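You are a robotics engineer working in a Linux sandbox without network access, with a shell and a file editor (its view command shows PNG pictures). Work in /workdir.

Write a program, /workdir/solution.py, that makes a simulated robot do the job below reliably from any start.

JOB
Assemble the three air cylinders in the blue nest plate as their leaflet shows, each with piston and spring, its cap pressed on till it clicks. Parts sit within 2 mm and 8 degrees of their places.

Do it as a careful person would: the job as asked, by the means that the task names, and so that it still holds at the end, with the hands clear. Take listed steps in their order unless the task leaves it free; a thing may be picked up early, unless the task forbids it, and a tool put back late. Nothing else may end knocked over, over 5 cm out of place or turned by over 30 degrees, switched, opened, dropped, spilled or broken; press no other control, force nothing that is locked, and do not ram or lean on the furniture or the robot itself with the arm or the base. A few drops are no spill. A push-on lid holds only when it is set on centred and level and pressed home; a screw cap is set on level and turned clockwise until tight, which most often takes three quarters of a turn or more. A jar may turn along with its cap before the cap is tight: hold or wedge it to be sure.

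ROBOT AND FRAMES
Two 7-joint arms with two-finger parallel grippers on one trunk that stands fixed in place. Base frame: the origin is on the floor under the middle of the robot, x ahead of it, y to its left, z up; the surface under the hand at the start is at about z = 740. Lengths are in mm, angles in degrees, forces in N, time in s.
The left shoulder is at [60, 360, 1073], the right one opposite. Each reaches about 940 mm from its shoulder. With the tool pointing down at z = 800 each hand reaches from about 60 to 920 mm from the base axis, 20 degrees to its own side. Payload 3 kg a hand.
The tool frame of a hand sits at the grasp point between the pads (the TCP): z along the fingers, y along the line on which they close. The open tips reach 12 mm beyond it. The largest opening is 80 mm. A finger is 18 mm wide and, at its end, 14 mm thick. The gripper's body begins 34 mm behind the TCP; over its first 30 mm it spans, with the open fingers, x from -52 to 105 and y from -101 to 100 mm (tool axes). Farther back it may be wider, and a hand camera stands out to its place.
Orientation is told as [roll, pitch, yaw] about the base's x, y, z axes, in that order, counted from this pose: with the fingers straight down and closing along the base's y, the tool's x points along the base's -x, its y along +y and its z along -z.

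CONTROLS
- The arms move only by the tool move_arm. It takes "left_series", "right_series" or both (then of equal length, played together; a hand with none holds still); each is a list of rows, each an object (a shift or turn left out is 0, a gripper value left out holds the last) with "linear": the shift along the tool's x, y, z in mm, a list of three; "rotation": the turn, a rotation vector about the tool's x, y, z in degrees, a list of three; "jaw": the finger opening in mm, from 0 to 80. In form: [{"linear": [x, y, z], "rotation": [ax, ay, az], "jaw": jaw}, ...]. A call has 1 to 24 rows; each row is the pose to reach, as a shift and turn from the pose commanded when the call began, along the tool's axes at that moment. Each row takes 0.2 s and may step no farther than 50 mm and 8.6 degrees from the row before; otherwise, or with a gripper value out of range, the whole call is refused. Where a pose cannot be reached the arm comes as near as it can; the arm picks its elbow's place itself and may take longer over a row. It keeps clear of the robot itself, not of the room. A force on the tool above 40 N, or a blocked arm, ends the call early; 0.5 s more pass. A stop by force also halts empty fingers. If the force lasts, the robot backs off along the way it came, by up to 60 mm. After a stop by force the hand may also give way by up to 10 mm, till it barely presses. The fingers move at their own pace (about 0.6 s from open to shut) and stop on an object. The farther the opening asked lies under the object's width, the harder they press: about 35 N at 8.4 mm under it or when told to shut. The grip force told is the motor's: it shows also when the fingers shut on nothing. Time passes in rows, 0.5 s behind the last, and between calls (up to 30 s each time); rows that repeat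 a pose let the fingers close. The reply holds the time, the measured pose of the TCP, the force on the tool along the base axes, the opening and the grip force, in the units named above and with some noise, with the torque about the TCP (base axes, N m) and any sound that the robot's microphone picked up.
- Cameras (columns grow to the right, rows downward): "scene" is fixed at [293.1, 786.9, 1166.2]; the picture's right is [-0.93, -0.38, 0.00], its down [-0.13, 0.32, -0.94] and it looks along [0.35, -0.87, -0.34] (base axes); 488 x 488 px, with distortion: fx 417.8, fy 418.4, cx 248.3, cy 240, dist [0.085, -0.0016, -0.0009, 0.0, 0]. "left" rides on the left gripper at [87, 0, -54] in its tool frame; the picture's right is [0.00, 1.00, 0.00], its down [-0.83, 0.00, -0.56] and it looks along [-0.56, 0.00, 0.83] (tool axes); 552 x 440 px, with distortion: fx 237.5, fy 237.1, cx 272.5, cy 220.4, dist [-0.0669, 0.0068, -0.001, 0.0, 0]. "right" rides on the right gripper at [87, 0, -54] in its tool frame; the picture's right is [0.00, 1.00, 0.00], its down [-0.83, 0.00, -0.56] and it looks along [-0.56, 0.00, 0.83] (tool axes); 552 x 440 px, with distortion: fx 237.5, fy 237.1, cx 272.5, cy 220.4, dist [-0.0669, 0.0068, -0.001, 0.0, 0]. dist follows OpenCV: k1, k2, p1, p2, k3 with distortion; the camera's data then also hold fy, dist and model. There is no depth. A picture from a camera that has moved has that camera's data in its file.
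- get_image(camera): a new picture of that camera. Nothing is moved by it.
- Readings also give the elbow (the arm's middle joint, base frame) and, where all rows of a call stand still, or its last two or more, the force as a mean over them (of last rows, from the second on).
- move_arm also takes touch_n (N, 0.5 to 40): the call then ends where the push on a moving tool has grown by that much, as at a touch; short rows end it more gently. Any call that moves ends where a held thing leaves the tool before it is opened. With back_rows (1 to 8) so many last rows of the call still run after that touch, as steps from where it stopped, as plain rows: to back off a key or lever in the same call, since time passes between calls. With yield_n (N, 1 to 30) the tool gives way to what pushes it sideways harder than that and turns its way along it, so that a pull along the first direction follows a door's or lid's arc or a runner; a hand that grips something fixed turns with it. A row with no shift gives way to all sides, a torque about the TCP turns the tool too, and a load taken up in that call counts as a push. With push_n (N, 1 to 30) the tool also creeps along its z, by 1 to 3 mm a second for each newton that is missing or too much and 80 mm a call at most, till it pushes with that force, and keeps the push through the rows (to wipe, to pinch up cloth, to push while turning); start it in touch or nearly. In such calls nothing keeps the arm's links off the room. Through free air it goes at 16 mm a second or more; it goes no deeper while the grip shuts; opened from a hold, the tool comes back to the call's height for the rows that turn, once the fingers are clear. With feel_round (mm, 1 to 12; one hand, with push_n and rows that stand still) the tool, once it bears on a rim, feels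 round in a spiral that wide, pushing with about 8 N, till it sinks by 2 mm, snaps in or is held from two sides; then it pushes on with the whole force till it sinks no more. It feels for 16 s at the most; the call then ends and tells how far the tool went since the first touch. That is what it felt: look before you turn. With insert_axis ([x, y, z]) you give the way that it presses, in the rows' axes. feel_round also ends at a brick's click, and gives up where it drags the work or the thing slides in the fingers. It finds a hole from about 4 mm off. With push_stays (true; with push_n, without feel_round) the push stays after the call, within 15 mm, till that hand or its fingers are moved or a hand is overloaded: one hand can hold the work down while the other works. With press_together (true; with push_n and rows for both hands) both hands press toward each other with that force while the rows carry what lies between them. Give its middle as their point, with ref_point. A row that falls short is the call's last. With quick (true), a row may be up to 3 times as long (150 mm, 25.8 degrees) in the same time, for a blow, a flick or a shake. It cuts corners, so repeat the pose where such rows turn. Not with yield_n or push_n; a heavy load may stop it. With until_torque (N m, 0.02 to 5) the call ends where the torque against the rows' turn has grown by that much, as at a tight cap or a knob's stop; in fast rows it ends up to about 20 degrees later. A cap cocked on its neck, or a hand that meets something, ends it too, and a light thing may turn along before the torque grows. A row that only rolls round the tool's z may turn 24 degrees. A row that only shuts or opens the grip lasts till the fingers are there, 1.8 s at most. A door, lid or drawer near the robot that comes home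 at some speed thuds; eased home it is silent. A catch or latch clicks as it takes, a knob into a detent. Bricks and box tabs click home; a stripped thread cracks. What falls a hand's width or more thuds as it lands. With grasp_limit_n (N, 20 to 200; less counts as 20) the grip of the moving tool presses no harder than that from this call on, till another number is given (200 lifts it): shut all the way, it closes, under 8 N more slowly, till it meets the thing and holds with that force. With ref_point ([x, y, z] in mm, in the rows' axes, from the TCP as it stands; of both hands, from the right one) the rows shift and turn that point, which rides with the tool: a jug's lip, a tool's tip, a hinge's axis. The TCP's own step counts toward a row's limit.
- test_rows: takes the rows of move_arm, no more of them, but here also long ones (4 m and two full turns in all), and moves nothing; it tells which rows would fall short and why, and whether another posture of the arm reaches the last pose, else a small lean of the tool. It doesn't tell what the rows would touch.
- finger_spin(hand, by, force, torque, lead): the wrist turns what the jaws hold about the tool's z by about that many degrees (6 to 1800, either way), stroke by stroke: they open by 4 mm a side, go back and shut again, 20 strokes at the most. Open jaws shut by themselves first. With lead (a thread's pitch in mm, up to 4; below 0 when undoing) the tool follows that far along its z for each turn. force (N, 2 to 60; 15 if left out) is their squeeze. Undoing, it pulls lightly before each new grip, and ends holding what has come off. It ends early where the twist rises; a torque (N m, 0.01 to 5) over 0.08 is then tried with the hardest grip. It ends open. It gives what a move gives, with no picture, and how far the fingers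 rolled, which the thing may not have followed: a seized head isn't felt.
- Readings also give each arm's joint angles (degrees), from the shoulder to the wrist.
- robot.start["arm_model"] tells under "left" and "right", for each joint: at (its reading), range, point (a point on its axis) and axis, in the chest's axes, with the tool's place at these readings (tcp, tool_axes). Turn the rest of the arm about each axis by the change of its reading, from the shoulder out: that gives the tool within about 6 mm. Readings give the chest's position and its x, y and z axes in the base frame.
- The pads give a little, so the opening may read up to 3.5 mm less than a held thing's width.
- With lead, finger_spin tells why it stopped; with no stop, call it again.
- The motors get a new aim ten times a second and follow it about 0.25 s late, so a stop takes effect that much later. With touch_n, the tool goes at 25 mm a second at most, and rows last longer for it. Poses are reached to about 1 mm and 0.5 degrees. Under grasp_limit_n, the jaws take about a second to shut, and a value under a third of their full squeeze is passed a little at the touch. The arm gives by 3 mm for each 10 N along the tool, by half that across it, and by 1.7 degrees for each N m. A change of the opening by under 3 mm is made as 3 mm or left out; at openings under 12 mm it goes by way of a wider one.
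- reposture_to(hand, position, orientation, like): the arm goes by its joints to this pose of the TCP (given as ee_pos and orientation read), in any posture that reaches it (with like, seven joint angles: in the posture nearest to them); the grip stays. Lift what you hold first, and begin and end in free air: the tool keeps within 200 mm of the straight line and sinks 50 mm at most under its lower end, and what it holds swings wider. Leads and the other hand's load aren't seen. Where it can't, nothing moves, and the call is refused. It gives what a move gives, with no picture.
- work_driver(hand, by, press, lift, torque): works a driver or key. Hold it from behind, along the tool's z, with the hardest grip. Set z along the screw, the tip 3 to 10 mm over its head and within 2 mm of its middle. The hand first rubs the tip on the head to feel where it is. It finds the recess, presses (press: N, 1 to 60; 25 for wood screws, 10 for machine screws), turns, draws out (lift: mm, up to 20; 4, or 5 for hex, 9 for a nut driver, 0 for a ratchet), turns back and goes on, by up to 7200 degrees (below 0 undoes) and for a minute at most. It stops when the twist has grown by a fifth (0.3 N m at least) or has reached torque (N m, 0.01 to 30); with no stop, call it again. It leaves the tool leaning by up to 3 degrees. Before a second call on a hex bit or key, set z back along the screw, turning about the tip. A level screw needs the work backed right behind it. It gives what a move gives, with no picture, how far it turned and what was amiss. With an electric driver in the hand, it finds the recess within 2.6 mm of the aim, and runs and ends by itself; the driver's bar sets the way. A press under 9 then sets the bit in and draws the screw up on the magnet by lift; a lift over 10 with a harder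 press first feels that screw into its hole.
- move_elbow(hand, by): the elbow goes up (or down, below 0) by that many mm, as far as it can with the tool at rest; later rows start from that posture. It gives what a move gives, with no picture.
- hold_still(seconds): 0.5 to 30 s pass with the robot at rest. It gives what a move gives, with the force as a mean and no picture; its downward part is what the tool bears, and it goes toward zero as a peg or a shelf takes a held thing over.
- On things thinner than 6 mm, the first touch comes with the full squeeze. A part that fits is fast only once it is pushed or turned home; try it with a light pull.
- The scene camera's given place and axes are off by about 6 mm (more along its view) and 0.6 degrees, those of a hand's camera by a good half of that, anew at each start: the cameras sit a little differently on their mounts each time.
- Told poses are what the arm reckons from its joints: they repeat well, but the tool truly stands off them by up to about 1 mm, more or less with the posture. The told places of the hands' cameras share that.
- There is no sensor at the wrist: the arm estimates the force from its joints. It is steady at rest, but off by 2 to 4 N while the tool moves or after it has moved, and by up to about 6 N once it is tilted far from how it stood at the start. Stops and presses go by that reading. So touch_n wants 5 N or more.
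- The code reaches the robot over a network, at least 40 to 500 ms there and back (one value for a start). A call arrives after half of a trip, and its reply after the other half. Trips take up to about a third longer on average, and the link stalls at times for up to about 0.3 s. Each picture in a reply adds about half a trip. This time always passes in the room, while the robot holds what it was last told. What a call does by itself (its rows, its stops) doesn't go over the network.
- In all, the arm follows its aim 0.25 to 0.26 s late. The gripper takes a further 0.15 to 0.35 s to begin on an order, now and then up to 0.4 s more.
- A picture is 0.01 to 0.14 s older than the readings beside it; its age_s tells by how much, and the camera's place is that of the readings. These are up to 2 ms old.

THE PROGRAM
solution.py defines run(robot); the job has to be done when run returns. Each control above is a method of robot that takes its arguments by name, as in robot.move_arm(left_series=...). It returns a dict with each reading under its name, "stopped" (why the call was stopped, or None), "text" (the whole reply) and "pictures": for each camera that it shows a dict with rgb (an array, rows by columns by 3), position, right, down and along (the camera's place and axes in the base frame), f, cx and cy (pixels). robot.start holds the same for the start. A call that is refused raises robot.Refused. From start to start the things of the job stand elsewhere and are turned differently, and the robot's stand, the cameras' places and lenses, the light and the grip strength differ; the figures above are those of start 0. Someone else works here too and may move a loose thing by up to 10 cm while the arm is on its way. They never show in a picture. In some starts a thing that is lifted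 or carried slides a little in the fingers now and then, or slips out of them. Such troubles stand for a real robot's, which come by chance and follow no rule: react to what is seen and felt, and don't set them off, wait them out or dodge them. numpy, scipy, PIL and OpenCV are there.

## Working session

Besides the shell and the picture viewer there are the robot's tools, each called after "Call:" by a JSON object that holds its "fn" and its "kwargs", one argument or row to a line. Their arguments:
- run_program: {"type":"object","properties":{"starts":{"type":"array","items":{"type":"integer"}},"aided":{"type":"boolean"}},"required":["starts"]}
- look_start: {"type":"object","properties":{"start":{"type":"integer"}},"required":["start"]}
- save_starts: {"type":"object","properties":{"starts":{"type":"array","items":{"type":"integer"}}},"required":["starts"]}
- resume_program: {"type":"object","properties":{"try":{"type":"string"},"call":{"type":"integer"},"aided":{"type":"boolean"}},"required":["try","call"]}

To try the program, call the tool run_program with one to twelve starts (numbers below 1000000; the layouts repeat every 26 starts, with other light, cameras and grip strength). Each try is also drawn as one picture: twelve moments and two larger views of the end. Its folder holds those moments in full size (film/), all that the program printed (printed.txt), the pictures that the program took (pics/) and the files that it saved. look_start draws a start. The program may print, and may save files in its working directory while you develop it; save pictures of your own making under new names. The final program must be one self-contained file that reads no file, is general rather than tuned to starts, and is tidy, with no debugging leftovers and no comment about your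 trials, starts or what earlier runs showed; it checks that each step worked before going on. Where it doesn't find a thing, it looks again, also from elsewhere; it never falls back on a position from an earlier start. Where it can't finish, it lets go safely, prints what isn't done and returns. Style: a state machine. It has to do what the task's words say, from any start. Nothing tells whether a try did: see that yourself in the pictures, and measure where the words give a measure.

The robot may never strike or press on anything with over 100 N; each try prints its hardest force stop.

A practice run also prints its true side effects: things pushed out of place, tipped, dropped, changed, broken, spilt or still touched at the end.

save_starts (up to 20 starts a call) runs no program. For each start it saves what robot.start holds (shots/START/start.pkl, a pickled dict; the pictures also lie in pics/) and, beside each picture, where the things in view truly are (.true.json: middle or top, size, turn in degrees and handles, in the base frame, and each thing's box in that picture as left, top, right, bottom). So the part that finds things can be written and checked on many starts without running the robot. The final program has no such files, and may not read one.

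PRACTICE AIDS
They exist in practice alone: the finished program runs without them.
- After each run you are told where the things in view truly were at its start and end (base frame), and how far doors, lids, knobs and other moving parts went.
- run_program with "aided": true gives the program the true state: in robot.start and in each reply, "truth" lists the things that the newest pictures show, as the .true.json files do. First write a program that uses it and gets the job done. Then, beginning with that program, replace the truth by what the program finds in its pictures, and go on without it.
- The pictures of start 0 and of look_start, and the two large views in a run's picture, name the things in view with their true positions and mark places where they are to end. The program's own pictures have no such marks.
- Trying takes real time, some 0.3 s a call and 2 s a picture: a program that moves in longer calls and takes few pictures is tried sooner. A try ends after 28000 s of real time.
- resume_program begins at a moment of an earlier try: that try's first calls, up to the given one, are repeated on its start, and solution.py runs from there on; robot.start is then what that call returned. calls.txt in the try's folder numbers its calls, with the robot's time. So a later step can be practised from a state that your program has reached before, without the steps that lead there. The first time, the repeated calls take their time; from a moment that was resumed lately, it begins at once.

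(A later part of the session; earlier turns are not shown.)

```bash
cd /workdir; cat src/e_hand.py src/f_bench.py
```

```text
# ---------------------------------------------------------------- the hands

SAFE_HEIGHT = TABLE + 60.0


class Slipped(Exception):
    """The part that a hand held has left it."""


class Blocked(Exception):
    """A hand did not get where it was sent."""


def hand_boxes(opening):
    """One half of the hand, as boxes in the tool frame."""
    pad = opening / 2
    return np.array([[(-10, pad, -8), (10, pad + 16, 12)],          # fingertip
                     [(-11, pad, -34), (11, pad + 27, -8)],         # finger root
                     [(-32, 0, -110), (32, 102, -34)],              # body
                     [(-52, 0, -110), (0, 50, -34)],                # its back
                     [(0, 0, -110), (108, 20, -45)],                # camera
                     [(-70, 0, -300), (70, 90, -110)]])             # wrist


HAND_CORNERS = np.array([corner for box in hand_boxes(0) for corner in product(*box.T)])


def sag(points, lean):
    """How far the lowest of some points of the tool frame lies below the TCP when the tool leans."""
    lean = np.radians(lean)
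    return np.max(points[:, [0, 2]] @ np.array([np.sin(lean), np.cos(lean)]), axis=0)


@dataclass(frozen=True, eq=False)
class Pose:
    """A tool pose. The camera trails behind the bearing `yaw`; the fingers lean ahead by `lean`."""
    position: np.ndarray
    yaw: float
    lean: float = 0.0

    @cached_property
    def axes(self):
        return tool_axes((0.0, -self.lean, self.yaw))

    def moved(self, shift):
        return Pose(self.position + shift, self.yaw, self.lean)

    def raised(self, z):
        return self.moved(max(z - self.position[2], 0.0) * UP)

    def toward(self, other, share):
        return Pose(self.position + share * (other.position - self.position),
                    self.yaw + share * (other.yaw - self.yaw), self.lean + share * (other.lean - self.lean))

    def clearance(self, opening, points):
        """The least distance between the hand and these points."""
        boxes = hand_boxes(opening)
        local = (points - self.position) @ self.axes
        local[:, 1] = np.abs(local[:, 1])
        local = local[np.all(np.abs(local[:, :2]) < 150, 1)]
        gaps = np.maximum(boxes[:, None, 0] - local, local - boxes[:, None, 1]).clip(0)
        return np.linalg.norm(gaps, axis=-1).min(initial=40.0)


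@dataclass
class Load:
    """A part in a hand."""
    shape: Shape
    grip: np.ndarray        # its foot in the tool frame
    axis: np.ndarray        # its axis in the tool frame
    width: float = 0.0      # the opening that it was gripped at
    view: View = None       # the hand camera's picture right after the grasp

    @cached_property
    def body(self):
        return self.grip + self.shape.body @ frames(self.axis)

    @property
    def bite(self):
        """The length of the part that lies between the pads."""
        _, low, high = self.shape.tiers[-1]
        x, _, z = (self.grip + np.arange(low + 0.25, high, 0.5)[:, None] * self.axis).T
        return 0.5 * np.sum(np.clip((11.8 - z) / 3, 0, 1) * np.clip((9 - np.abs(x)) / 2, 0, 1))

    def landing(self, lean):
        """The lean at which to put the part down: as upright as the hand allows, else on its side; and its cost."""
        leans = lean + np.arange(-100.0, 101, 4)
        leans = leans[np.abs(leans + 6) < 55]
        tilts = np.degrees(np.arccos(np.clip(-sag(self.axis[None], leans), -1, 1)))
        costs = np.where(tilts < self.shape.steady, tilts, 100 + np.abs(tilts - self.shape.lying))
        costs += 0.2 * np.abs(leans) + 500 * (sag(self.body, leans) < sag(HAND_CORNERS, leans) + 0.7)
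        return leans[np.argmin(costs)], costs.min()

    def has_slid(self, later):
        """Whether a later picture shows the part elsewhere in the fingers."""
        first = self.view
        mask = np.zeros_like(first.clear)
        foot = first.tcp + first.axes @ self.grip
        for radius, *ends in self.shape.tiers:
            rims = np.vstack([ring_edges(foot + z * UP, radius + 0.5, np.arange(0.0, 360, 15))[:, :3] for z in ends])
            cv2.fillConvexPoly(mask, cv2.convexHull(np.round(first.project(rims)).astype(np.int32)), 1)
        shifts = np.arange(-14, 14.1, 0.5)
        before = first.grain[rows, columns]
        after = sample(later.grain, np.stack(np.broadcast_arrays(columns, rows + shifts[:, None]), -1))
        likeness = np.sum(before * after, (1, 2)) / np.sqrt(np.sum(before ** 2) * np.sum(after ** 2, (1, 2)))
        return abs(shifts[np.argmax(likeness)]) > 1 or likeness.max() < 0.35


class Hand:
    """One arm with its gripper and camera. Places are told as its camera reckons them."""

    def __init__(self, robot, side):
        self.robot, self.side = robot, side
        self.shoulder = np.array([60.0, 360.0 if side == "left" else -360.0, 1073.0])
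        self.park = Pose(np.array([330.0, self.shoulder[1] * 560 / 360, 960.0]), 0.0)
        self.handy = np.array([470.0, self.shoulder[1] / 2, TABLE])
        self.mount = Mount()
        self.reply = robot.start
        self.bias = np.zeros(3)
        self.middle = 0.0
        self.load = None
        self.clicked = False
        self.aim, self.aim_axes = self.position, self.axes
        self.pose = Pose(self.position, self.read("orientation")[2], -self.read("orientation")[1])

    def read(self, name):
        return np.array(self.reply[f"{self.side}_{name}"], float)

    @property
    def position(self):
        return self.read("ee_pos") + self.bias

    @property
    def axes(self):
        return tool_axes(self.read("orientation"))

    @property
    def opening(self):
        return float(self.read("grip_width"))

    @property
    def foot(self):
        """Where the foot of the held part is, at the height of its lowest point."""
        return at_height(self.position + self.axes @ self.load.grip,
                         self.position[2] + np.min(self.load.body @ self.axes[2]))

    def safe_height(self, lean):
        """The height of the TCP at which the hand and its load pass over all that is on the table."""
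        return SAFE_HEIGHT + max(sag(HAND_CORNERS, lean) + 3, sag(self.load.body, lean) if self.load else 0)

    def facing(self, point):
        return bearing(point - self.shoulder)

    def reaches(self, pose):
        """Whether the wrist stays within the arm's length and its last joint within range."""
        flange = self.shoulder - (pose.position - 210 * pose.axes[:, 2])
        along = flange @ pose.axes[:, 2]
        stretch = np.hypot(along, np.linalg.norm(flange - along * pose.axes[:, 2]) - 88)
        return stretch < 708 and abs(pose.yaw - self.facing(pose.position)) < 101 and abs(pose.yaw) < 130

    def rows(self, poses):
        return [{"linear": ((pose.position - self.aim) @ self.aim_axes).tolist(),
                 "rotation": Rotation.from_matrix(self.aim_axes.T @ pose.axes).as_rotvec(degrees=True).tolist()}
                for pose in poses]

    def gets_to(self, pose):
        """Asks the robot whether the arm can come down on a pose from above."""
        above = pose.raised(self.safe_height(pose.lean))
        start = self.pose.raised(above.position[2])
        rows = self.rows([start.toward(above, share) for share in (0.0, 0.3, 0.6, 1.0)] + [pose])
        return "fall short" not in self.robot.test_rows(**{f"{self.side}_series": rows})["text"]

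    def send(self, rows, **options):
        self.reply = self.robot.move_arm(**{f"{self.side}_series": rows}, **options)
        heard = [line for line in self.reply["text"].splitlines() if line.startswith("heard")]
        self.clicked |= any(word in line for line in heard for word in ("snap", "click"))
        if self.load and self.opening < self.load.width - 3.5:
            raise Slipped
        return not self.reply["stopped"]

    def move(self, goal, stride=35.0, rests=1, **options):
        """Goes straight to a pose; gives False if a touch ended the move early."""
        start = Pose(self.aim, self.pose.yaw, self.pose.lean)
        turning = np.hypot(goal.yaw - start.yaw, goal.lean - start.lean)
        count = int(max(np.linalg.norm(goal.position - start.position) / stride, turning / 7.0)) + 1
        way = [start.toward(goal, (k + 1) / count) for k in range(count)] + [goal] * rests
        for first in range(0, len(way), 24):
            poses = way[first:first + 24]
            through = False
            try:
                through = self.send(self.rows(poses), **options)
            finally:
                if through:
                    self.pose, self.aim, self.aim_axes = poses[-1], poses[-1].position, poses[-1].axes
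                else:
                    self.take_stock()
            if not through:
                return False
        return True

    def take_stock(self):
        """Takes the measured pose for the commanded one."""
        _, pitch, yaw = self.read("orientation")
        if np.degrees(Rotation.from_matrix(self.aim_axes.T @ self.axes).magnitude()) > 0.8:
            self.aim_axes = self.axes
            self.pose = Pose(self.position, yaw, -pitch)
        self.aim = self.position
        self.pose = Pose(self.aim, self.pose.yaw, self.pose.lean)

    def go(self, goal, **options):
        """Goes through free air to a pose and makes sure that it is there."""
        for _ in range(4):
            self.move(goal, **options)
            twist = np.degrees(Rotation.from_matrix(goal.axes.T @ self.axes).magnitude())
            if np.linalg.norm(self.position - goal.position) < 1.5 and twist < 0.8:
                return
            if np.linalg.norm(self.read("ft_force")) > 20 or "its limit" in (self.reply["stopped"] or ""):
                break
            self.take_stock()
        raise Blocked

    def rise(self, lean=0.0):
        """Goes straight up till it is safe to move about, also at another lean."""
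        z = max(self.safe_height(lean), self.safe_height(self.pose.lean))
        if self.position[2] < z - 2:
            self.go(self.pose.raised(z), stride=15.0)

    def easy_joints(self, pose):
        """Roughly the joint angles of the elbow-up posture for a pose."""
        way, facing = (-1 if self.side == "left" else 1), self.facing(pose.position)
        return np.array([way * facing, 0, 0, 130, 0, 50, way * (facing - pose.yaw)])

    @property
    def wound_up(self):
        """Whether the shoulder's joints have drifted against each other toward the ends of their ranges."""
        return np.abs(self.read("joint angles") - self.easy_joints(self.pose))[[0, 2]].max() > 95

    def unwind(self):
        """Brings the arm back to its elbow-up posture, high over the table and well away from the leaflet."""
        self.move(self.pose.moved(np.array([min(560 - self.position[0], 0), 0, max(930 - self.position[2], 0)])))
        goal = Pose(at_height(self.handy, 970.0), self.facing(self.handy))
        self.reply = self.robot.reposture_to(hand=self.side, position=goal.position.tolist(),
                                             orientation=[0.0, 0.0, goal.yaw], like=self.easy_joints(goal).tolist())
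        self.take_stock()

    def set_jaws(self, opening):
        self.send([{"jaw": float(opening)}])

    def look(self):
        picture = self.robot.get_image(camera=self.side)["pictures"][self.side]
        view = View(picture, self.axes, self.opening, self.mount)
        change = view.tcp - self.position
        self.bias, self.aim = self.bias + change, self.aim + change
        return view


# ---------------------------------------------------------------- what is on the table

AREA = np.array([290.0, -480.0]), np.array([910.0, 600.0])
SEARCH_REACH = 135.0
LEANS = (0.0, 8.0, 14.0, 20.0, 25.0)
SWINGS = np.arange(-100.0, 101, 10)


@dataclass(frozen=True)
class Step:
    """One part's way into one cylinder. Heights are those of the part's foot."""
    colour: str
    kind: str
    gates: tuple        # where it has to pass a rim or a rod's tip
    release: float      # where the fingers let it go
    seat: float         # where it ends up

    def __str__(self):
        return {"white": "piston", "brass": "piston", self.colour: "housing"}.get(self.kind, self.kind)

    def shows_in(self, view, pocket):
        """Whether a picture shows the part in its place over this pocket."""
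        outer, z = (CAP, self.seat) if self.kind == "cap" else (HOUSING, HOUSING_SEAT)
        foot, score = locate(view, outer, at_height(pocket, z), 3)
        if score < outer.likely - 0.08 or flat_distance(foot, pocket) > 2.2:
            return False
        if SHAPES[self.kind] is outer:
            return colour_fits(self.kind, face_colour(view, outer, foot))
        if self.kind == "spring":
            return coil_in_bore(view, at_height(foot, self.seat)) > COIL_IN_BORE.likely
        return best_place([view], ROD_IN_BORE, at_height(foot, self.seat), 1.5, 0.5)[1] > ROD_IN_BORE.likely


def leaflet_steps():
    top, floor = HOUSING_SEAT + HOUSING.height, HOUSING_SEAT + 3
    rod_tip = floor + SHAPES["white"].height
    return ([Step(c, c, (PLATE_TOP,), HOUSING_SEAT, HOUSING_SEAT) for c in POCKETS]
            + [Step(c, "brass" if c == "black" else "white", (top - 4,), floor, floor) for c in POCKETS]
            + [Step(c, "spring", (rod_tip,), top - 2, floor + 6) for c in POCKETS]
            + [Step(c, "cap", (rod_tip, top), top - 3.3, top - 3.5) for c in POCKETS])


def grasp_pose(shape, foot, yaw, lean):
    """The pose in which the pads hold a part that stands at this foot point."""
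    depth = shape.height - shape.tips
    pinch = foot + (shape.height - depth / 2 + 4.5 * np.sin(np.radians(abs(lean)))) * UP
    return Pose(pinch - (12 - depth / 2) * Pose(foot, yaw, lean).axes[:, 2], yaw, lean)


class Bench:
    """The plate, the leaflet and the parts, and the poses that keep a hand clear of them."""

    def __init__(self):
        self.plate = self.leaflet = None
        self.parts, self.done = [], []
        self.lost = Counter()       # the kinds of the parts that have gone missing
        self.dismissed = []         # places where a close look found no upright part
        self.grid = level_grid(*AREA, TABLE + 3, 1.5)
        self.clutter = np.ones(self.grid.shape[:2], np.float32)
        self.foreign = None         # the mask of the things that don't belong to the job

    @property
    def empty_pockets(self):
        return [colour for colour in POCKETS if all(step.colour != colour for step in self.done)]

    def fitted(self, but=None):
        return [Part(step.kind, at_height(self.plate.pocket(step.colour), step.seat))
                for step in self.done if step.colour != but]

    def is_open(self, point):
        return self.plate.gap(point) > 4 and not self.leaflet.covers(point)

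    def note(self, views, low, high):
        """Takes anew from these pictures what stands within a rectangle."""
        low, high = np.maximum(low, AREA[0]), np.minimum(high, AREA[1])
        before = Counter(part.kind for part in self.parts if part.sure)
        found = [part for part in find_parts(views, low - 10, high + 10, self.is_open)
                 if all(flat_distance(part.foot, place) > 4 for place in self.dismissed)]
        self.parts = found + [part for part in self.parts
                              if (np.any(part.foot[:2] < low) or np.any(part.foot[:2] > high))
                              and all(flat_distance(part.foot, other.foot) > 12 for other in found)]
        after = Counter(part.kind for part in self.parts if part.sure)
        needed = Counter(step.kind for step in leaflet_steps()[len(self.done):])
        self.lost = (self.lost + before - after) & (needed - after)
        (c0, r0), (c1, r1) = (np.round((corner - AREA[0]) / 1.5).astype(int) for corner in (low, high))
        self.clutter[r0:r1, c0:c1] = from_above(views, self.grid[r0:r1, c0:c1], stand_out)[..., 0]
        if self.foreign is None:
            self.foreign = self.unexplained()

    def unexplained(self):
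        """The mask of what stands out on the table and is neither a thin line nor a known thing."""
        mask = cv2.morphologyEx((cv2.blur(self.clutter, (5, 5)) > 0.3).astype(np.uint8), cv2.MORPH_OPEN,
                                cv2.getStructuringElement(cv2.MORPH_ELLIPSE, (7, 7))) > 0
        for part in self.parts:
            if part.sure:
                mask &= np.linalg.norm(self.grid - part.foot, axis=-1) > part.shape.radius + 14
        return mask & (self.plate.gap(self.grid) > 14) & (self.grid[..., 0] < self.leaflet.foot[0] + 20)

    def suspects(self, near, reach):
        """Where a part may lie that was lost near a place: where something new shows, right there, or on the plate."""
        fresh = self.unexplained() & (cv2.dilate(self.foreign.astype(np.uint8), np.ones((9, 9), np.uint8)) == 0)
        fresh &= np.abs(self.grid - near).max(-1) < reach
        _, _, sizes, centres = cv2.connectedComponentsWithStats(fresh.astype(np.uint8))
        blobs = [at_height(AREA[0] + 1.5 * centre, TABLE) for centre in centres[1:][sizes[1:, 4] > 25]]
        pockets = [self.plate.pocket(colour) for colour in POCKETS if self.plate.gap(near) < 80]
        blobs, pockets = (sorted(places, key=lambda p: flat_distance(p, near)) for places in (blobs, pockets))
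        places = []
        for place in blobs[:1] + [near] + blobs[1:4] + pockets:
            if all(flat_distance(place, other) > 40 for other in places):
                places.append(at_height(place, TABLE))
        return places

    def find_fallen(self, views, kinds, centre, reach):
        """The best guess at a part of one of these kinds that lies within `reach` of a place; None if there is none."""
        known = self.fitted() + [part for part in self.parts if part.sure]
        relief = Relief(centre, self.plate, known)
        grid = level_grid(centre[:2] - reach - 30, centre[:2] + reach + 30, TABLE + 6, 1.5)
        cues = cv2.dilate(cv2.blur(from_above(views, grid, stand_out), (5, 5)), np.ones((5, 5), np.uint8))
        grid[..., 2] = relief.under(grid)
        off = np.linalg.norm((grid - centre)[..., :2], axis=-1)
        spots = grid[(off < 10) | (off < reach) & ((cues > 0.3) | (self.plate.gap(grid) < 12))]
        if "spring" in kinds:
            standing = Part("spring", *best_place(views, SPRING, best_of(views, SPRING, spots)[0], 2, 0.5))
            if standing.sure and all(flat_distance(standing.foot, part.foot) > 10 for part in known):
                return standing
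        best = max((fit_fallen(views, kind, relief, spots) for kind in kinds), key=lambda part: part.score)
        return best if best.score > 0.48 else None

    def obstacles(self, but=None, lean=0.0):
        """Points on everything that is known, but for one loose part or one cylinder with the plate under it.

        For a hand that leans so far that its body comes low, the things that don't belong to the job count too.
        """
        bodies = [self.leaflet.body] + [part.body for part in self.parts + self.fitted(but) if part is not but]
        if not -12 < lean <= max(LEANS):
            bodies += [self.grid[::3, ::3][self.foreign[::3, ::3]] + z * UP for z in (10, 28, 46)]
        return np.vstack(bodies + ([] if but in POCKETS else [self.plate.body]))

    def roomiest(self, hand, poses, opening, obstacles, view=None):
        """Of these poses the one with most room for the open hand and the least strain; None if there is none."""
        choices = []
        for pose in filter(hand.reaches, poses):
            room = pose.clearance(opening, obstacles)
            if room > 2:
                cost = abs(pose.yaw - hand.facing(pose.position)) / 100 + pose.lean / 8 + 4 * max(1 - room / 10, 0)
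                choices.append((cost + (3 * self.underfoot(view, pose, opening) if view else 0), pose))
        return min(choices, key=lambda choice: choice[0])[1] if choices else None

    def grasp(self, hand, shape, foot, leans, but=None, view=None):
        """The best pose for the open hand around an upright part."""
        poses = [grasp_pose(shape, foot, hand.facing(foot) + swing, lean) for lean in leans for swing in SWINGS]
        return self.roomiest(hand, poses, shape.width + 12, self.obstacles(but), view)

    def put_down(self, hand, spot, lean):
        """The best pose for the hand with its load on this spot of the table.

        A part that can only be laid on its side is turned top first to the robot, as it is best stood up from there.
        """
        load, facing = hand.load, hand.facing(spot)
        poses = [Pose(spot, facing + swing, lean) for swing in SWINGS]
        if tilt_of(poses[0].axes @ load.axis) > load.shape.steady + 5:
            poses = [pose for pose in poses if pose.axes @ load.axis @ direction(facing) < 0.05]
        poses = [pose.moved(at_height(-pose.axes @ load.grip, sag(load.body, lean))) for pose in poses]
        return self.roomiest(hand, poses, load.shape.width + 12, self.obstacles(lean=lean))

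    def recoveries(self, hand, fallen):
        """The ways in which a hand can take a fallen part: pose, opening and part; first those that stand it up best."""
        shape, facing = fallen.shape, hand.facing(fallen.foot)
        skews = (0, -20, 20) + (-45, 45, -70, 70, 90) * (shape is SPRING)
        turns = [(facing + wrap(bearing(fallen.axis) + skew + half - facing), skew) for skew in skews for half in (0, 180)]
        if abs(tilt_of(fallen.axis) - 90) > 68:
            turns = [(facing + swing, 0) for swing in SWINGS]
        ways_up = [fallen]
        if shape is SPRING:
            ways_up.append(Part(fallen.kind, fallen.foot + shape.height * fallen.axis, fallen.score, -fallen.axis))
        choices = []
        for part, (yaw, skew), lean in product(ways_up, turns, np.arange(-45.0, 31, 5)):
            axes = Pose(part.foot, yaw, lean).axes
            opening = shape.width + 7 + min(abs(skew), 20) / (3 if shape is not SPRING else 10)
            axis = unit(part.axis @ axes * [1, 0, 1])
            if abs(yaw - facing) > 101 or skew and lean not in (-15, 0, 15):
                continue
            for hold, x, z in product(shape.height - np.array([4, 8, 12.5]), (-4, 0, 4), (4, 6.5, 8.5, 10, 11.5)):
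                load = Load(shape, np.array([x, 0, z]) - hold * axis, axis)
                pose = Pose(part.foot + hold * part.axis - axes @ [x, 0, z], yaw, lean)
                if pose.position[2] - sag(HAND_CORNERS, lean) > TABLE + 0.9 and load.bite > 3.5 and hold > 3:
                    cost = 200 + abs(skew) if skew else load.landing(lean)[1]
                    cost += 0.2 * abs(lean) + 5 * max(9 - load.bite, 0) + abs(yaw - facing) / 20 + (abs(x) + z) / 4
                    choices.append((cost, pose, opening, part))
        obstacles = {lean: self.obstacles(lean=lean) for lean in np.arange(-45.0, 31, 5)}
        for _, pose, opening, part in sorted(choices, key=lambda choice: choice[0]):
            if hand.reaches(pose) and pose.clearance(opening, obstacles[pose.lean]) > 0.8:
                yield pose, opening, part

    def way_round(self, hand, start, goal):
        """Poses that lead from one pose to another off the leaflet and, with a load, little over the plate."""
        def cost(way):
            legs = [(a, b, flat_distance(a.position, b.position)) for a, b in zip([start] + way, way + [goal])]
            passed = [(a.toward(b, share), length / 12) for a, b, length in legs for share in np.arange(0.04, 1, 1 / 12)]
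            margin = hand.load.shape.radius + 5 if hand.load else 0
            return sum(length * (1 + 4 * (self.plate.gap(pose.position) < margin)
                                 + 100 * (pose.clearance(80, self.leaflet.body) < 5)) for pose, length in passed)

        half = start.toward(goal, 0.5)
        corners = [self.plate.centre + turn(self.plate.yaw * UP) @ np.r_[(PLATE_HALF + 30) * signs, 0]
                   for signs in product((-1, 1), repeat=2) if hand.load]
        corners = [Pose(at_height(corner, half.position[2]), half.yaw, half.lean) for corner in corners]
        corners = [pose for pose in corners if hand.reaches(pose.moved(30 * UP)) and pose.position[0] > AREA[0][0]]
        drawn_back = [pose.moved(min(self.leaflet.foot[0] - 130 - pose.position[0], 0) * direction(0))
                      for pose in (start, goal)]
        return min([[], drawn_back] + [list(way) for count in (1, 2) for way in permutations(corners, count)], key=cost)

    @staticmethod
    def underfoot(view, pose, opening):
        """How much stands out in a picture where the open fingers would come down (0 to 1)."""
        grid = level_grid((-45, -75), (45, 75), 0.0, 1.5)
        clutter = stand_out(sample(view.smooth, view.project(
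            at_height(pose.position, TABLE + 8) + grid @ turn(pose.yaw * UP).T)))[..., 0]
        beside = np.abs(grid[..., 1]) - opening / 2
        return clutter[(np.abs(grid[..., 0]) < 12) & (beside > 0) & (beside < 18)].mean()

    def viewpoint(self, hand, point, z, yaw, lean=0.0, slant=17.0, opening=80.0, swings=True):
        """The pose with the TCP at z or above from which the camera sees a point most nearly at this slant."""
        choices = []
        for swing in SWINGS if swings else [0.0]:
            camera = Pose(point, yaw + swing, lean).axes @ CAMERA_PLACE
            for rise in (0.0, 20.0, 45.0):
                for more in np.arange(0.0, 46.0 - slant, 4.0):
                    back = (z + rise + camera[2] - point[2]) * np.tan(np.radians(slant + more))
                    position = at_height(point - back * direction(yaw + swing) - camera, z + rise)
                    choices.append((more + 0.12 * abs(swing) + 0.15 * rise, Pose(position, yaw + swing, lean)))
        obstacles = self.obstacles()
        obstacles = obstacles[obstacles[:, 2] > SAFE_HEIGHT - 5]
        return next((pose for _, pose in sorted(choices, key=lambda choice: choice[0])
                     if hand.reaches(pose) and pose.clearance(opening, obstacles) > 10), None)

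    def bare_spots(self, near):
        """Places on the table with nothing around them, the roomy and the near ones first."""
        room = 1.5 * cv2.distanceTransform((cv2.blur(self.clutter, (5, 5)) < 0.3).astype(np.uint8), cv2.DIST_L2, 5)
        spots, room = self.grid[::10, ::10].reshape(-1, 3) - 3 * UP, room[::10, ::10].ravel()
        room = np.minimum(room + 25, self.plate.gap(spots))
        for part in self.parts:
            room = np.minimum(room, np.linalg.norm(spots - part.foot, axis=1) - part.shape.radius)
        inside = (spots[:, 0] > 350) & (spots[:, 0] < self.leaflet.foot[0] - 110) & (np.abs(spots[:, 1]) < 380)
        cost = np.linalg.norm(spots[:, :2] - near[:2], axis=1) - 5 * np.minimum(room, 80)
        chosen = []
        for k in np.argsort(cost):
            if inside[k] and room[k] > 50 and all(flat_distance(spots[k], other) > 25 for other in chosen):
                chosen.append(spots[k])
        return chosen
```

```bash
cd /workdir; cat src/g_job.py
```

```text
# ---------------------------------------------------------------- the job

NUDGES = [np.zeros(3)] + [radius * direction(angle) for radius, count in ((0.8, 6), (1.5, 8))
                          for angle in np.linspace(0, 360, count, endpoint=False)]


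class Job:
    """The state machine. Each state is a method that gives the next state, or None at the end."""

    def __init__(self, robot):
        self.robot = robot
        self.hands = [Hand(robot, side) for side in ("left", "right")]
        self.hand = self.hands[0]
        self.bench = Bench()
        self.steps = leaflet_steps()
        self.tries = Counter()
        self.views, self.suspects, self.missed_at = [], [], {}
        self.part = self.leans = self.plan = self.opening = self.target = self.trouble = None

    @property
    def step(self):
        return self.steps[len(self.bench.done)]

    def run(self):
        state = self.survey
        while state:
            try:
                state = state()
            except Slipped:
                state = self.let_go_of_nothing
            except (Blocked, self.robot.Refused):
                state = self.back_off

    def count(self, what):
        """Counts a try of some kind at the present step; gives its number."""
        self.tries[what, len(self.bench.done)] += 1
        return self.tries[what, len(self.bench.done)]

    def fail(self, trouble):
        self.trouble = trouble
        return self.finish

    # -- getting about

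    def use(self, hand):
        """Makes this the working hand, with the other one out of its way."""
        for other in self.hands:
            if other is not hand and flat_distance(other.position, other.park.position) > 10:
                self.hand = other
                self.travel(other.park)
        self.hand = hand

    def use_hand_near(self, place):
        self.use(min(self.hands, key=lambda hand: max(flat_distance(place, hand.shoulder), 650) - (hand is self.hand)))

    def travel(self, goal, rests=1):
        """Takes the hand, high above the parts, to a pose or over it."""
        hand, bench = self.hand, self.bench
        hand.rise(goal.lean)
        if hand.wound_up:
            hand.unwind()
        goal = goal.raised(hand.safe_height(goal.lean))
        for pose in (bench.way_round(hand, hand.pose, goal) if bench.plate else []) + [goal]:
            hand.go(pose, rests=rests if pose is goal else 1, stride=25.0 if hand.load else 40.0)

    def lower(self, place, heights, tip=lambda hand: hand.foot):
        """Brings the held part's foot down to each height in turn, steering it onto the plumb line through a place.

        Gives False if something was touched on the way.
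        """
        hand = self.hand
        for z in heights:
            error = at_height(place, z) - tip(hand)
            aside = np.hypot(*error[:2])
            error[:2] *= np.clip(1 - 0.2 / max(aside, 0.1), 0, 0.6 if aside < 1.5 else 1)
            if not hand.move(hand.pose.moved(error), stride=1.5 if error[2] > -25 else 5.0, rests=2, touch_n=6):
                return False
        return True

    def open_and_rise(self):
        hand = self.hand
        width, hand.load = hand.load.shape.width, None
        hand.set_jaws(width + 12)
        hand.rise()

    # -- looking

    def look_from(self, pose, rests=3):
        self.travel(pose, rests)
        return self.hand.look()

    def hide_load(self, view):
        if self.hand.load:
            view.hide(view.tcp + self.hand.load.body @ view.axes.T, 6)
        return view

    def look_over(self, points):
        """Pictures from high above each of these places that the working hand can get near."""
        hand = self.hand
        poses = [self.bench.viewpoint(hand, at_height(p, TABLE), 885.0, hand.facing(p), slant=6.0) for p in points]
        return [self.hide_load(self.look_from(pose)) for pose in poses if pose]

    def look_around(self, centre):
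        return self.look_over([centre + shift for shift in [0 * UP] + [95 * direction(a) for a in (45, 135, 225, 315)]])

    def look_closely(self, place, z):
        """Pictures of a place from several sides."""
        hand = self.hand
        poses = [self.bench.viewpoint(hand, place, z, hand.facing(place) + swing, slant=slant)
                 for swing, slant in ((-80, 24.0), (-20, 10.0), (20, 30.0), (80, 24.0))]
        return [self.look_from(pose) for pose in poses if pose]

    def find_plate_in(self, views, reach):
        bench = self.bench
        plate = seek_plate(views, bench.plate.centre[:2] - reach, bench.plate.centre[:2] + reach)
        if plate:
            fits = [fit_plate(view, plate, bench.empty_pockets) for view in views if view.sees_around(plate.centre, 40)]
            plate, support = max(fits, key=lambda fit: fit[1], default=(None, 0.0))
            if support > 0.65:
                bench.plate = plate

    # -- states that find things

    def survey(self):
        """Looks over the whole table and finds the leaflet and the plate."""
        shift = 30.0 * (self.count("survey") - 1)
        if shift > 60:
            return self.fail("the nest plate was not found")
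        self.views = []
        for hand, lanes in zip(self.hands, ((470, 300, 130), (-380, -210, -40))):
            self.use(hand)
            hand.set_jaws(80)
            for k, y in enumerate(lanes):
                for x in (450, 600, 750)[::-1 if k % 2 else 1]:
                    self.views.append(self.look_from(Pose(np.array([x - shift, y, 890.0 + shift]), 0.0), rests=1))
        self.bench.leaflet = find_leaflet(self.views)
        self.bench.plate = seek_plate(self.views, *AREA)
        return self.take_bearings if self.bench.plate else self.survey

    def take_bearings(self):
        """Looks at the far side of the table, calibrates both cameras on the plate, and finds the parts."""
        bench, first_seen = self.bench, self.bench.plate
        for hand, lanes in zip(self.hands[::-1], ((-60, -200, -340), (440, 320, 200, 80))):
            self.use(hand)
            self.views += self.look_over([np.array([bench.leaflet.foot[0] - 70, y, TABLE]) for y in lanes])
            if not any(self.calibrate_camera() for _ in range(3)):
                return self.survey
        bench.plate, plate = first_seen, bench.plate
        bench.note(self.views, *AREA)
        bench.plate = plate
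        return self.choose

    def calibrate_camera(self):
        hand, bench = self.hand, self.bench
        centre = bench.plate.centre
        ahead = hand.facing(centre)
        stations = ((70, 0, 20, 0, 850), (0, 0, 20, 70, 850), (0, -22, 10, 0, 850), (0, 0, 30, 0, 820),
                    (0, 22, 60, 0, 860), (0, 0, 20, -70, 850), (-70, 0, 20, 0, 850), (0, 0, 40, 0, 890))
        for back in np.arange(0.0, 400, 15):
            middle = at_height(centre, 0.25 * back) - back * direction(ahead)
            poses = [Pose(middle + turn((ahead + swing) * UP) @ place, np.clip(ahead + swing, -125, 125), lean)
                     for swing, lean, *place in stations]
            if all(hand.reaches(pose) and pose.clearance(80, bench.leaflet.body) > 15 for pose in poses):
                break
        views = [self.look_from(pose) for pose in poses]
        plate = seek_plate(views[-1:], centre[:2] - 120, centre[:2] + 120)
        if plate is None:
            return False
        plate, support = calibrate(views, plate, POCKETS)
        bench.plate = plate
        return np.median(support) > 0.6 and flat_distance(plate.centre, centre) < 30

    def miss(self, part):
        """Notes that a part is not where it should be, and goes to look for it."""
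        if part in self.bench.parts:
            self.bench.parts.remove(part)
        if not part.sure:
            return self.choose
        self.bench.lost[part.kind] += 1
        self.target = self.missed_at[part.kind] = part.foot
        return self.search

    def search(self):
        """Looks around the place where a part went missing."""
        if self.count("search") > 10:
            return self.fail("a part could not be found")
        bench, centre = self.bench, at_height(self.target, TABLE)
        self.use_hand_near(centre)
        self.hand.set_jaws(80)
        views = self.look_around(centre)
        if views:
            self.find_plate_in(views, 120)
            bench.note(views, centre[:2] - SEARCH_REACH, centre[:2] + SEARCH_REACH)
        self.suspects = bench.suspects(centre, SEARCH_REACH)
        return self.seek_fallen

    def seek_fallen(self):
        """Looks closely at the next place where a lost part may lie, and plans how to take it."""
        bench = self.bench
        if not (self.suspects and bench.lost):
            return self.choose
        place, kinds = self.suspects.pop(0) + 10 * UP, list(bench.lost)
        self.use_hand_near(place)
        for z, reach in ((830.0, 65), (815.0, 14)):
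            views = self.look_closely(place, z)
            part = bench.find_fallen(views, kinds, place, reach) if views else None
            if part is None:
                return self.seek_fallen
            place, kinds = part.middle, [part.kind]
        bench.parts = [other for other in bench.parts if other.sure or flat_distance(other.foot, place) > 30]
        for hand in sorted(self.hands, key=lambda hand: hand is not self.hand):
            for self.plan, self.opening, self.part in islice(bench.recoveries(hand, part), 0, 120, 8):
                self.use(hand)
                if hand.gets_to(self.plan):
                    bench.lost -= Counter([part.kind])
                    return self.grasp
        return self.seek_fallen

    def search_everywhere(self):
        """Looks over the whole table again, from other places than before."""
        bench, shift = self.bench, 40.0 * (self.count("everywhere") - 1)
        if shift > 40:
            return self.fail("a part could not be found")
        views = []
        for hand, lanes in zip(self.hands, ((510, 370, 230, 90), (-430, -300, -170, -40))):
            self.use(hand)
            hand.set_jaws(80)
            views += self.look_over([np.array([x - shift, y - shift, TABLE]) for k, y in enumerate(lanes)
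                                     for x in (340, 460, 580, 700, 810)[::-1 if k % 2 else 1]])
        self.find_plate_in(views, 300)
        bench.dismissed = []
        bench.note(views, *AREA)
        if not any(part.kind == self.step.kind and part.sure for part in bench.parts):
            bench.lost |= Counter([self.step.kind])
        self.suspects = bench.suspects(self.missed_at.get(self.step.kind, bench.plate.centre), np.inf)
        return self.seek_fallen

    # -- states that fetch a part

    def seat(self):
        return at_height(self.bench.plate.pocket(self.step.colour), self.step.release)

    def fitting_pose(self, hand, leans):
        return self.bench.grasp(hand, SHAPES[self.step.kind], self.seat(), leans, but=self.step.colour)

    def choose(self):
        """Picks the part and the hand for the next step."""
        bench = self.bench
        if len(bench.done) == len(self.steps):
            return self.finish
        if self.count("step") > 20:
            return self.fail("it failed too often")
        choices = []
        for hand in self.hands:
            fitting = self.fitting_pose(hand, LEANS[:2])
            for part in (part for part in bench.parts if part.kind == self.step.kind):
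                direct = fitting and bench.grasp(hand, part.shape, part.foot, [fitting.lean], but=part)
                grasp = direct or bench.grasp(hand, part.shape, part.foot, LEANS, but=part)
                if grasp:
                    cost = (300 * (not direct) + 40 * grasp.lean + 60 * (hand is not self.hand)
                            + 0.5 * flat_distance(part.foot, hand.shoulder) + 20000 * max(0.6 - part.score, 0))
                    choices.append((cost, hand, part, [grasp.lean] if direct else LEANS, grasp))
        if not choices:
            return self.search_everywhere
        _, hand, self.part, self.leans, self.plan = min(choices, key=lambda choice: choice[0])
        self.use(hand)
        return self.inspect_part

    def inspect_part(self):
        """Looks at the chosen part from close by, for its exact place and the best way to take it."""
        hand, bench, part = self.hand, self.bench, self.part
        for _ in range(2):
            pose = bench.viewpoint(hand, part.foot + part.shape.rings[0][1] * UP, SAFE_HEIGHT + 15, self.plan.yaw)
            if pose is None:
                break
            view = self.look_from(pose)
            foot, score = locate(view, part.shape, part.foot, 7)
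            least = part.shape.likely + (0.25 - 0.01 * max(view.slant(foot) - 22, 0)) * (part.kind == "spring")
            if score < least or not colour_fits(part.kind, face_colour(view, part.shape, foot)):
                bench.dismissed.append(part.foot)
                return self.miss(part)
            part.foot, part.score = foot, max(score, 0.7)
            plan, self.plan = self.plan, bench.grasp(hand, part.shape, foot, self.leans, but=part, view=view)
            if self.plan is None:
                return self.choose
            if abs(self.plan.yaw - plan.yaw) < 35:
                break
        self.opening = part.shape.width + 12
        return self.grasp

    def grasp(self):
        """Takes the part, and notes how it sits in the fingers."""
        hand, part, plan, opening = self.hand, self.part, self.plan, self.opening
        z = plan.position[2]
        self.travel(plan)
        hand.set_jaws(opening)
        if not self.lower(plan.position, (z + 12, z + 5, z + 2, z), lambda hand: hand.position):
            if hand.position[2] > z + 1.5:
                return self.miss(part)
            hand.move(hand.pose.moved(0.7 * UP))
        hand.set_jaws(0)
        if not -3.5 < hand.opening - part.shape.width < (5 if part.fallen else 1.5):
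            hand.set_jaws(opening)
            return self.miss(part)
        view = hand.look()
        if not part.fallen:
            seen, score = locate(view, part.shape, part.foot, 3)
            if score > 0.6:
                hand.middle = np.clip((seen - view.tcp) @ view.axes[:, 1], -0.7, 0.7)
        grip = (part.foot - view.tcp) @ view.axes
        grip[1] = hand.middle
        hand.load = Load(part.shape, grip, unit(part.axis @ view.axes * [1, 0, 1]), hand.opening, view)
        hand.clicked = False
        self.bench.parts = [other for other in self.bench.parts if other is not part]
        hand.rise()
        return self.set_down if part.fallen else self.carry

    def carry(self):
        """Takes the part to the plate, and finds the exact place that it goes to."""
        hand, bench, step = self.hand, self.bench, self.step
        self.plan = self.fitting_pose(hand, [hand.pose.lean]) if hand.pose.lean < LEANS[2] else None
        seat = at_height(self.seat(), HOUSING_SEAT)
        shape = POCKET if step.kind in POCKETS else HOUSING
        pose = self.plan and bench.viewpoint(hand, seat + shape.height * UP, hand.safe_height(self.plan.lean),
                                             self.plan.yaw, self.plan.lean, opening=hand.opening, swings=False)
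        if pose is None:
            return self.set_down
        view = self.look_from(pose)
        if hand.load.has_slid(view):
            return self.set_down
        plate, support = fit_plate(self.hide_load(view), bench.plate, bench.empty_pockets)
        if support < 0.5 or flat_distance(plate.pocket(step.colour), seat) > 5:
            return self.follow_plate
        bench.plate = plate
        self.target, score = locate(view, shape, at_height(self.seat(), HOUSING_SEAT), 2.5)
        return self.insert if score > shape.likely - 0.08 else self.follow_plate

    def follow_plate(self):
        """Looks for the plate, which is not where it was."""
        if self.count("plate") > 4:
            return self.fail("the plate or a housing in it was not found again")
        views = self.look_around(self.bench.plate.centre)
        if views:
            self.find_plate_in(views, 150)
        return self.carry if self.hand.load else self.check

    def set_down(self):
        """Stands the held part on a bare spot, from which it can be taken afresh and brought to the plate."""
        hand, bench = self.hand, self.bench
        takers = [other for other in self.hands if self.fitting_pose(other, LEANS[:2])] or [hand]
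        spots = [spot for spot in bench.bare_spots(hand.handy if self.part.fallen else hand.position)
                 if flat_distance(spot, hand.shoulder) < 720
                 and any(flat_distance(spot, other.shoulder) < 720 for other in takers)]
        for lean, spot in product((hand.load.landing(hand.pose.lean)[0], hand.pose.lean), spots[:80]):
            plan = bench.put_down(hand, spot, lean)
            if plan and hand.gets_to(plan):
                break
        else:
            return self.fail("there is no free place to set a part down")
        self.travel(plan)
        self.lower(spot, (TABLE + 12, TABLE - 6))
        part = Part(self.part.kind, at_height(hand.foot, TABLE))
        bench.parts.append(part)
        bench.dismissed = [place for place in bench.dismissed if flat_distance(place, spot) > 20]
        self.open_and_rise()
        return self.finish if self.trouble else self.choose

    # -- states that fit a part

    def insert(self):
        """Lowers the part into its place, and tries a little to each side where it meets a rim."""
        hand, step = self.hand, self.step
        for nudge in NUDGES:
            place = self.target + nudge
            hand.go(hand.pose.moved(at_height(place - hand.foot, 0.0)), stride=15.0, rests=2)
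            heights = [gate + above for gate in step.gates for above in (7.5, 5.5, 3.5, 1.8)
                       if gate + above < hand.foot[2] - 0.5]
            if self.lower(place, heights):
                self.lower(place, [step.release - 1.0 * (step.kind != "spring")])
            if hand.foot[2] < step.release + 1.8:
                if step.kind == "cap":
                    return self.press
                self.open_and_rise()
                return self.check
            hand.move(hand.pose.moved(7.5 * UP), rests=2)
            if hand.load.has_slid(hand.look()):
                break
        return self.set_down

    def push_till_click(self):
        hand = self.hand
        for force in (18, 24, 30):
            if not hand.clicked:
                hand.move(hand.pose.moved(-16 * UP), stride=1.0, touch_n=force)
                hand.move(hand.pose.moved(1.5 * UP))

    def press(self):
        """Presses the cap home until it clicks: in the grip, else with the fingertips on both sides of the rod."""
        hand = self.hand
        if self.count("press") > 3:
            return self.fail("the cap does not click")
        if hand.load:
            self.push_till_click()
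            self.open_and_rise()
        else:
            above = at_height(self.target, self.step.seat + CAP.height + 15)
            self.travel(Pose(above, hand.pose.yaw))
            hand.set_jaws(15)
            self.lower(above, (above[2] + 8, above[2]), lambda hand: hand.position)
            self.push_till_click()
        return self.check

    def check(self):
        """Looks whether the part is in its place; from other sides too, if it doesn't seem so."""
        hand, bench, step = self.hand, self.bench, self.step
        yaw = hand.pose.yaw
        for swing in (0, 50, -50):
            pose = bench.viewpoint(hand, at_height(self.seat(), step.seat + 10), SAFE_HEIGHT + 20, yaw + swing)
            view = self.look_from(pose or hand.pose)
            plate, support = fit_plate(view, bench.plate, bench.empty_pockets)
            if support < 0.4 or flat_distance(plate.pocket(step.colour), self.seat()) > 5:
                return self.follow_plate
            self.target = plate.pocket(step.colour)
            if step.shows_in(view, self.target):
                if step.kind == "cap" and not hand.clicked:
                    return self.press
                bench.done.append(step)
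                return self.choose
        return self.miss(Part(step.kind, self.target))

    # -- states that deal with trouble

    def let_go_of_nothing(self):
        """The part has slipped out; over its place it may have fallen into it."""
        hand = self.hand
        part, hand.load = Part(self.part.kind, hand.foot), None
        hand.take_stock()
        hand.rise()
        hand.set_jaws(80)
        if part.kind == self.step.kind and flat_distance(part.foot, self.seat()) < 30:
            return self.check
        return self.miss(part)

    def back_off(self):
        """The hand has met something, or fell short."""
        if self.count("blocked") > 4:
            return self.report
        hand = self.hand
        hand.take_stock()
        hand.move(hand.pose.moved(40 * UP + 40 * unit(at_height(hand.shoulder - hand.position, 0.0))))
        hand.unwind()
        if self.bench.foreign is None:
            return self.survey
        return self.set_down if hand.load else self.choose

    def finish(self):
        if self.hand.load and self.count("last set-down") == 1:
            return self.set_down
        self.travel(self.hand.park)
        return self.report

    def report(self):
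        left = self.steps[len(self.bench.done):]
        if left:
            print(f"Stopped: {self.trouble or 'the arm is blocked'}. Not fitted: "
                  + ", ".join(f"{step} of the {step.colour} cylinder" for step in left))
        else:
            print("All three cylinders are assembled.")


def run(robot):
    Job(robot).run()
```

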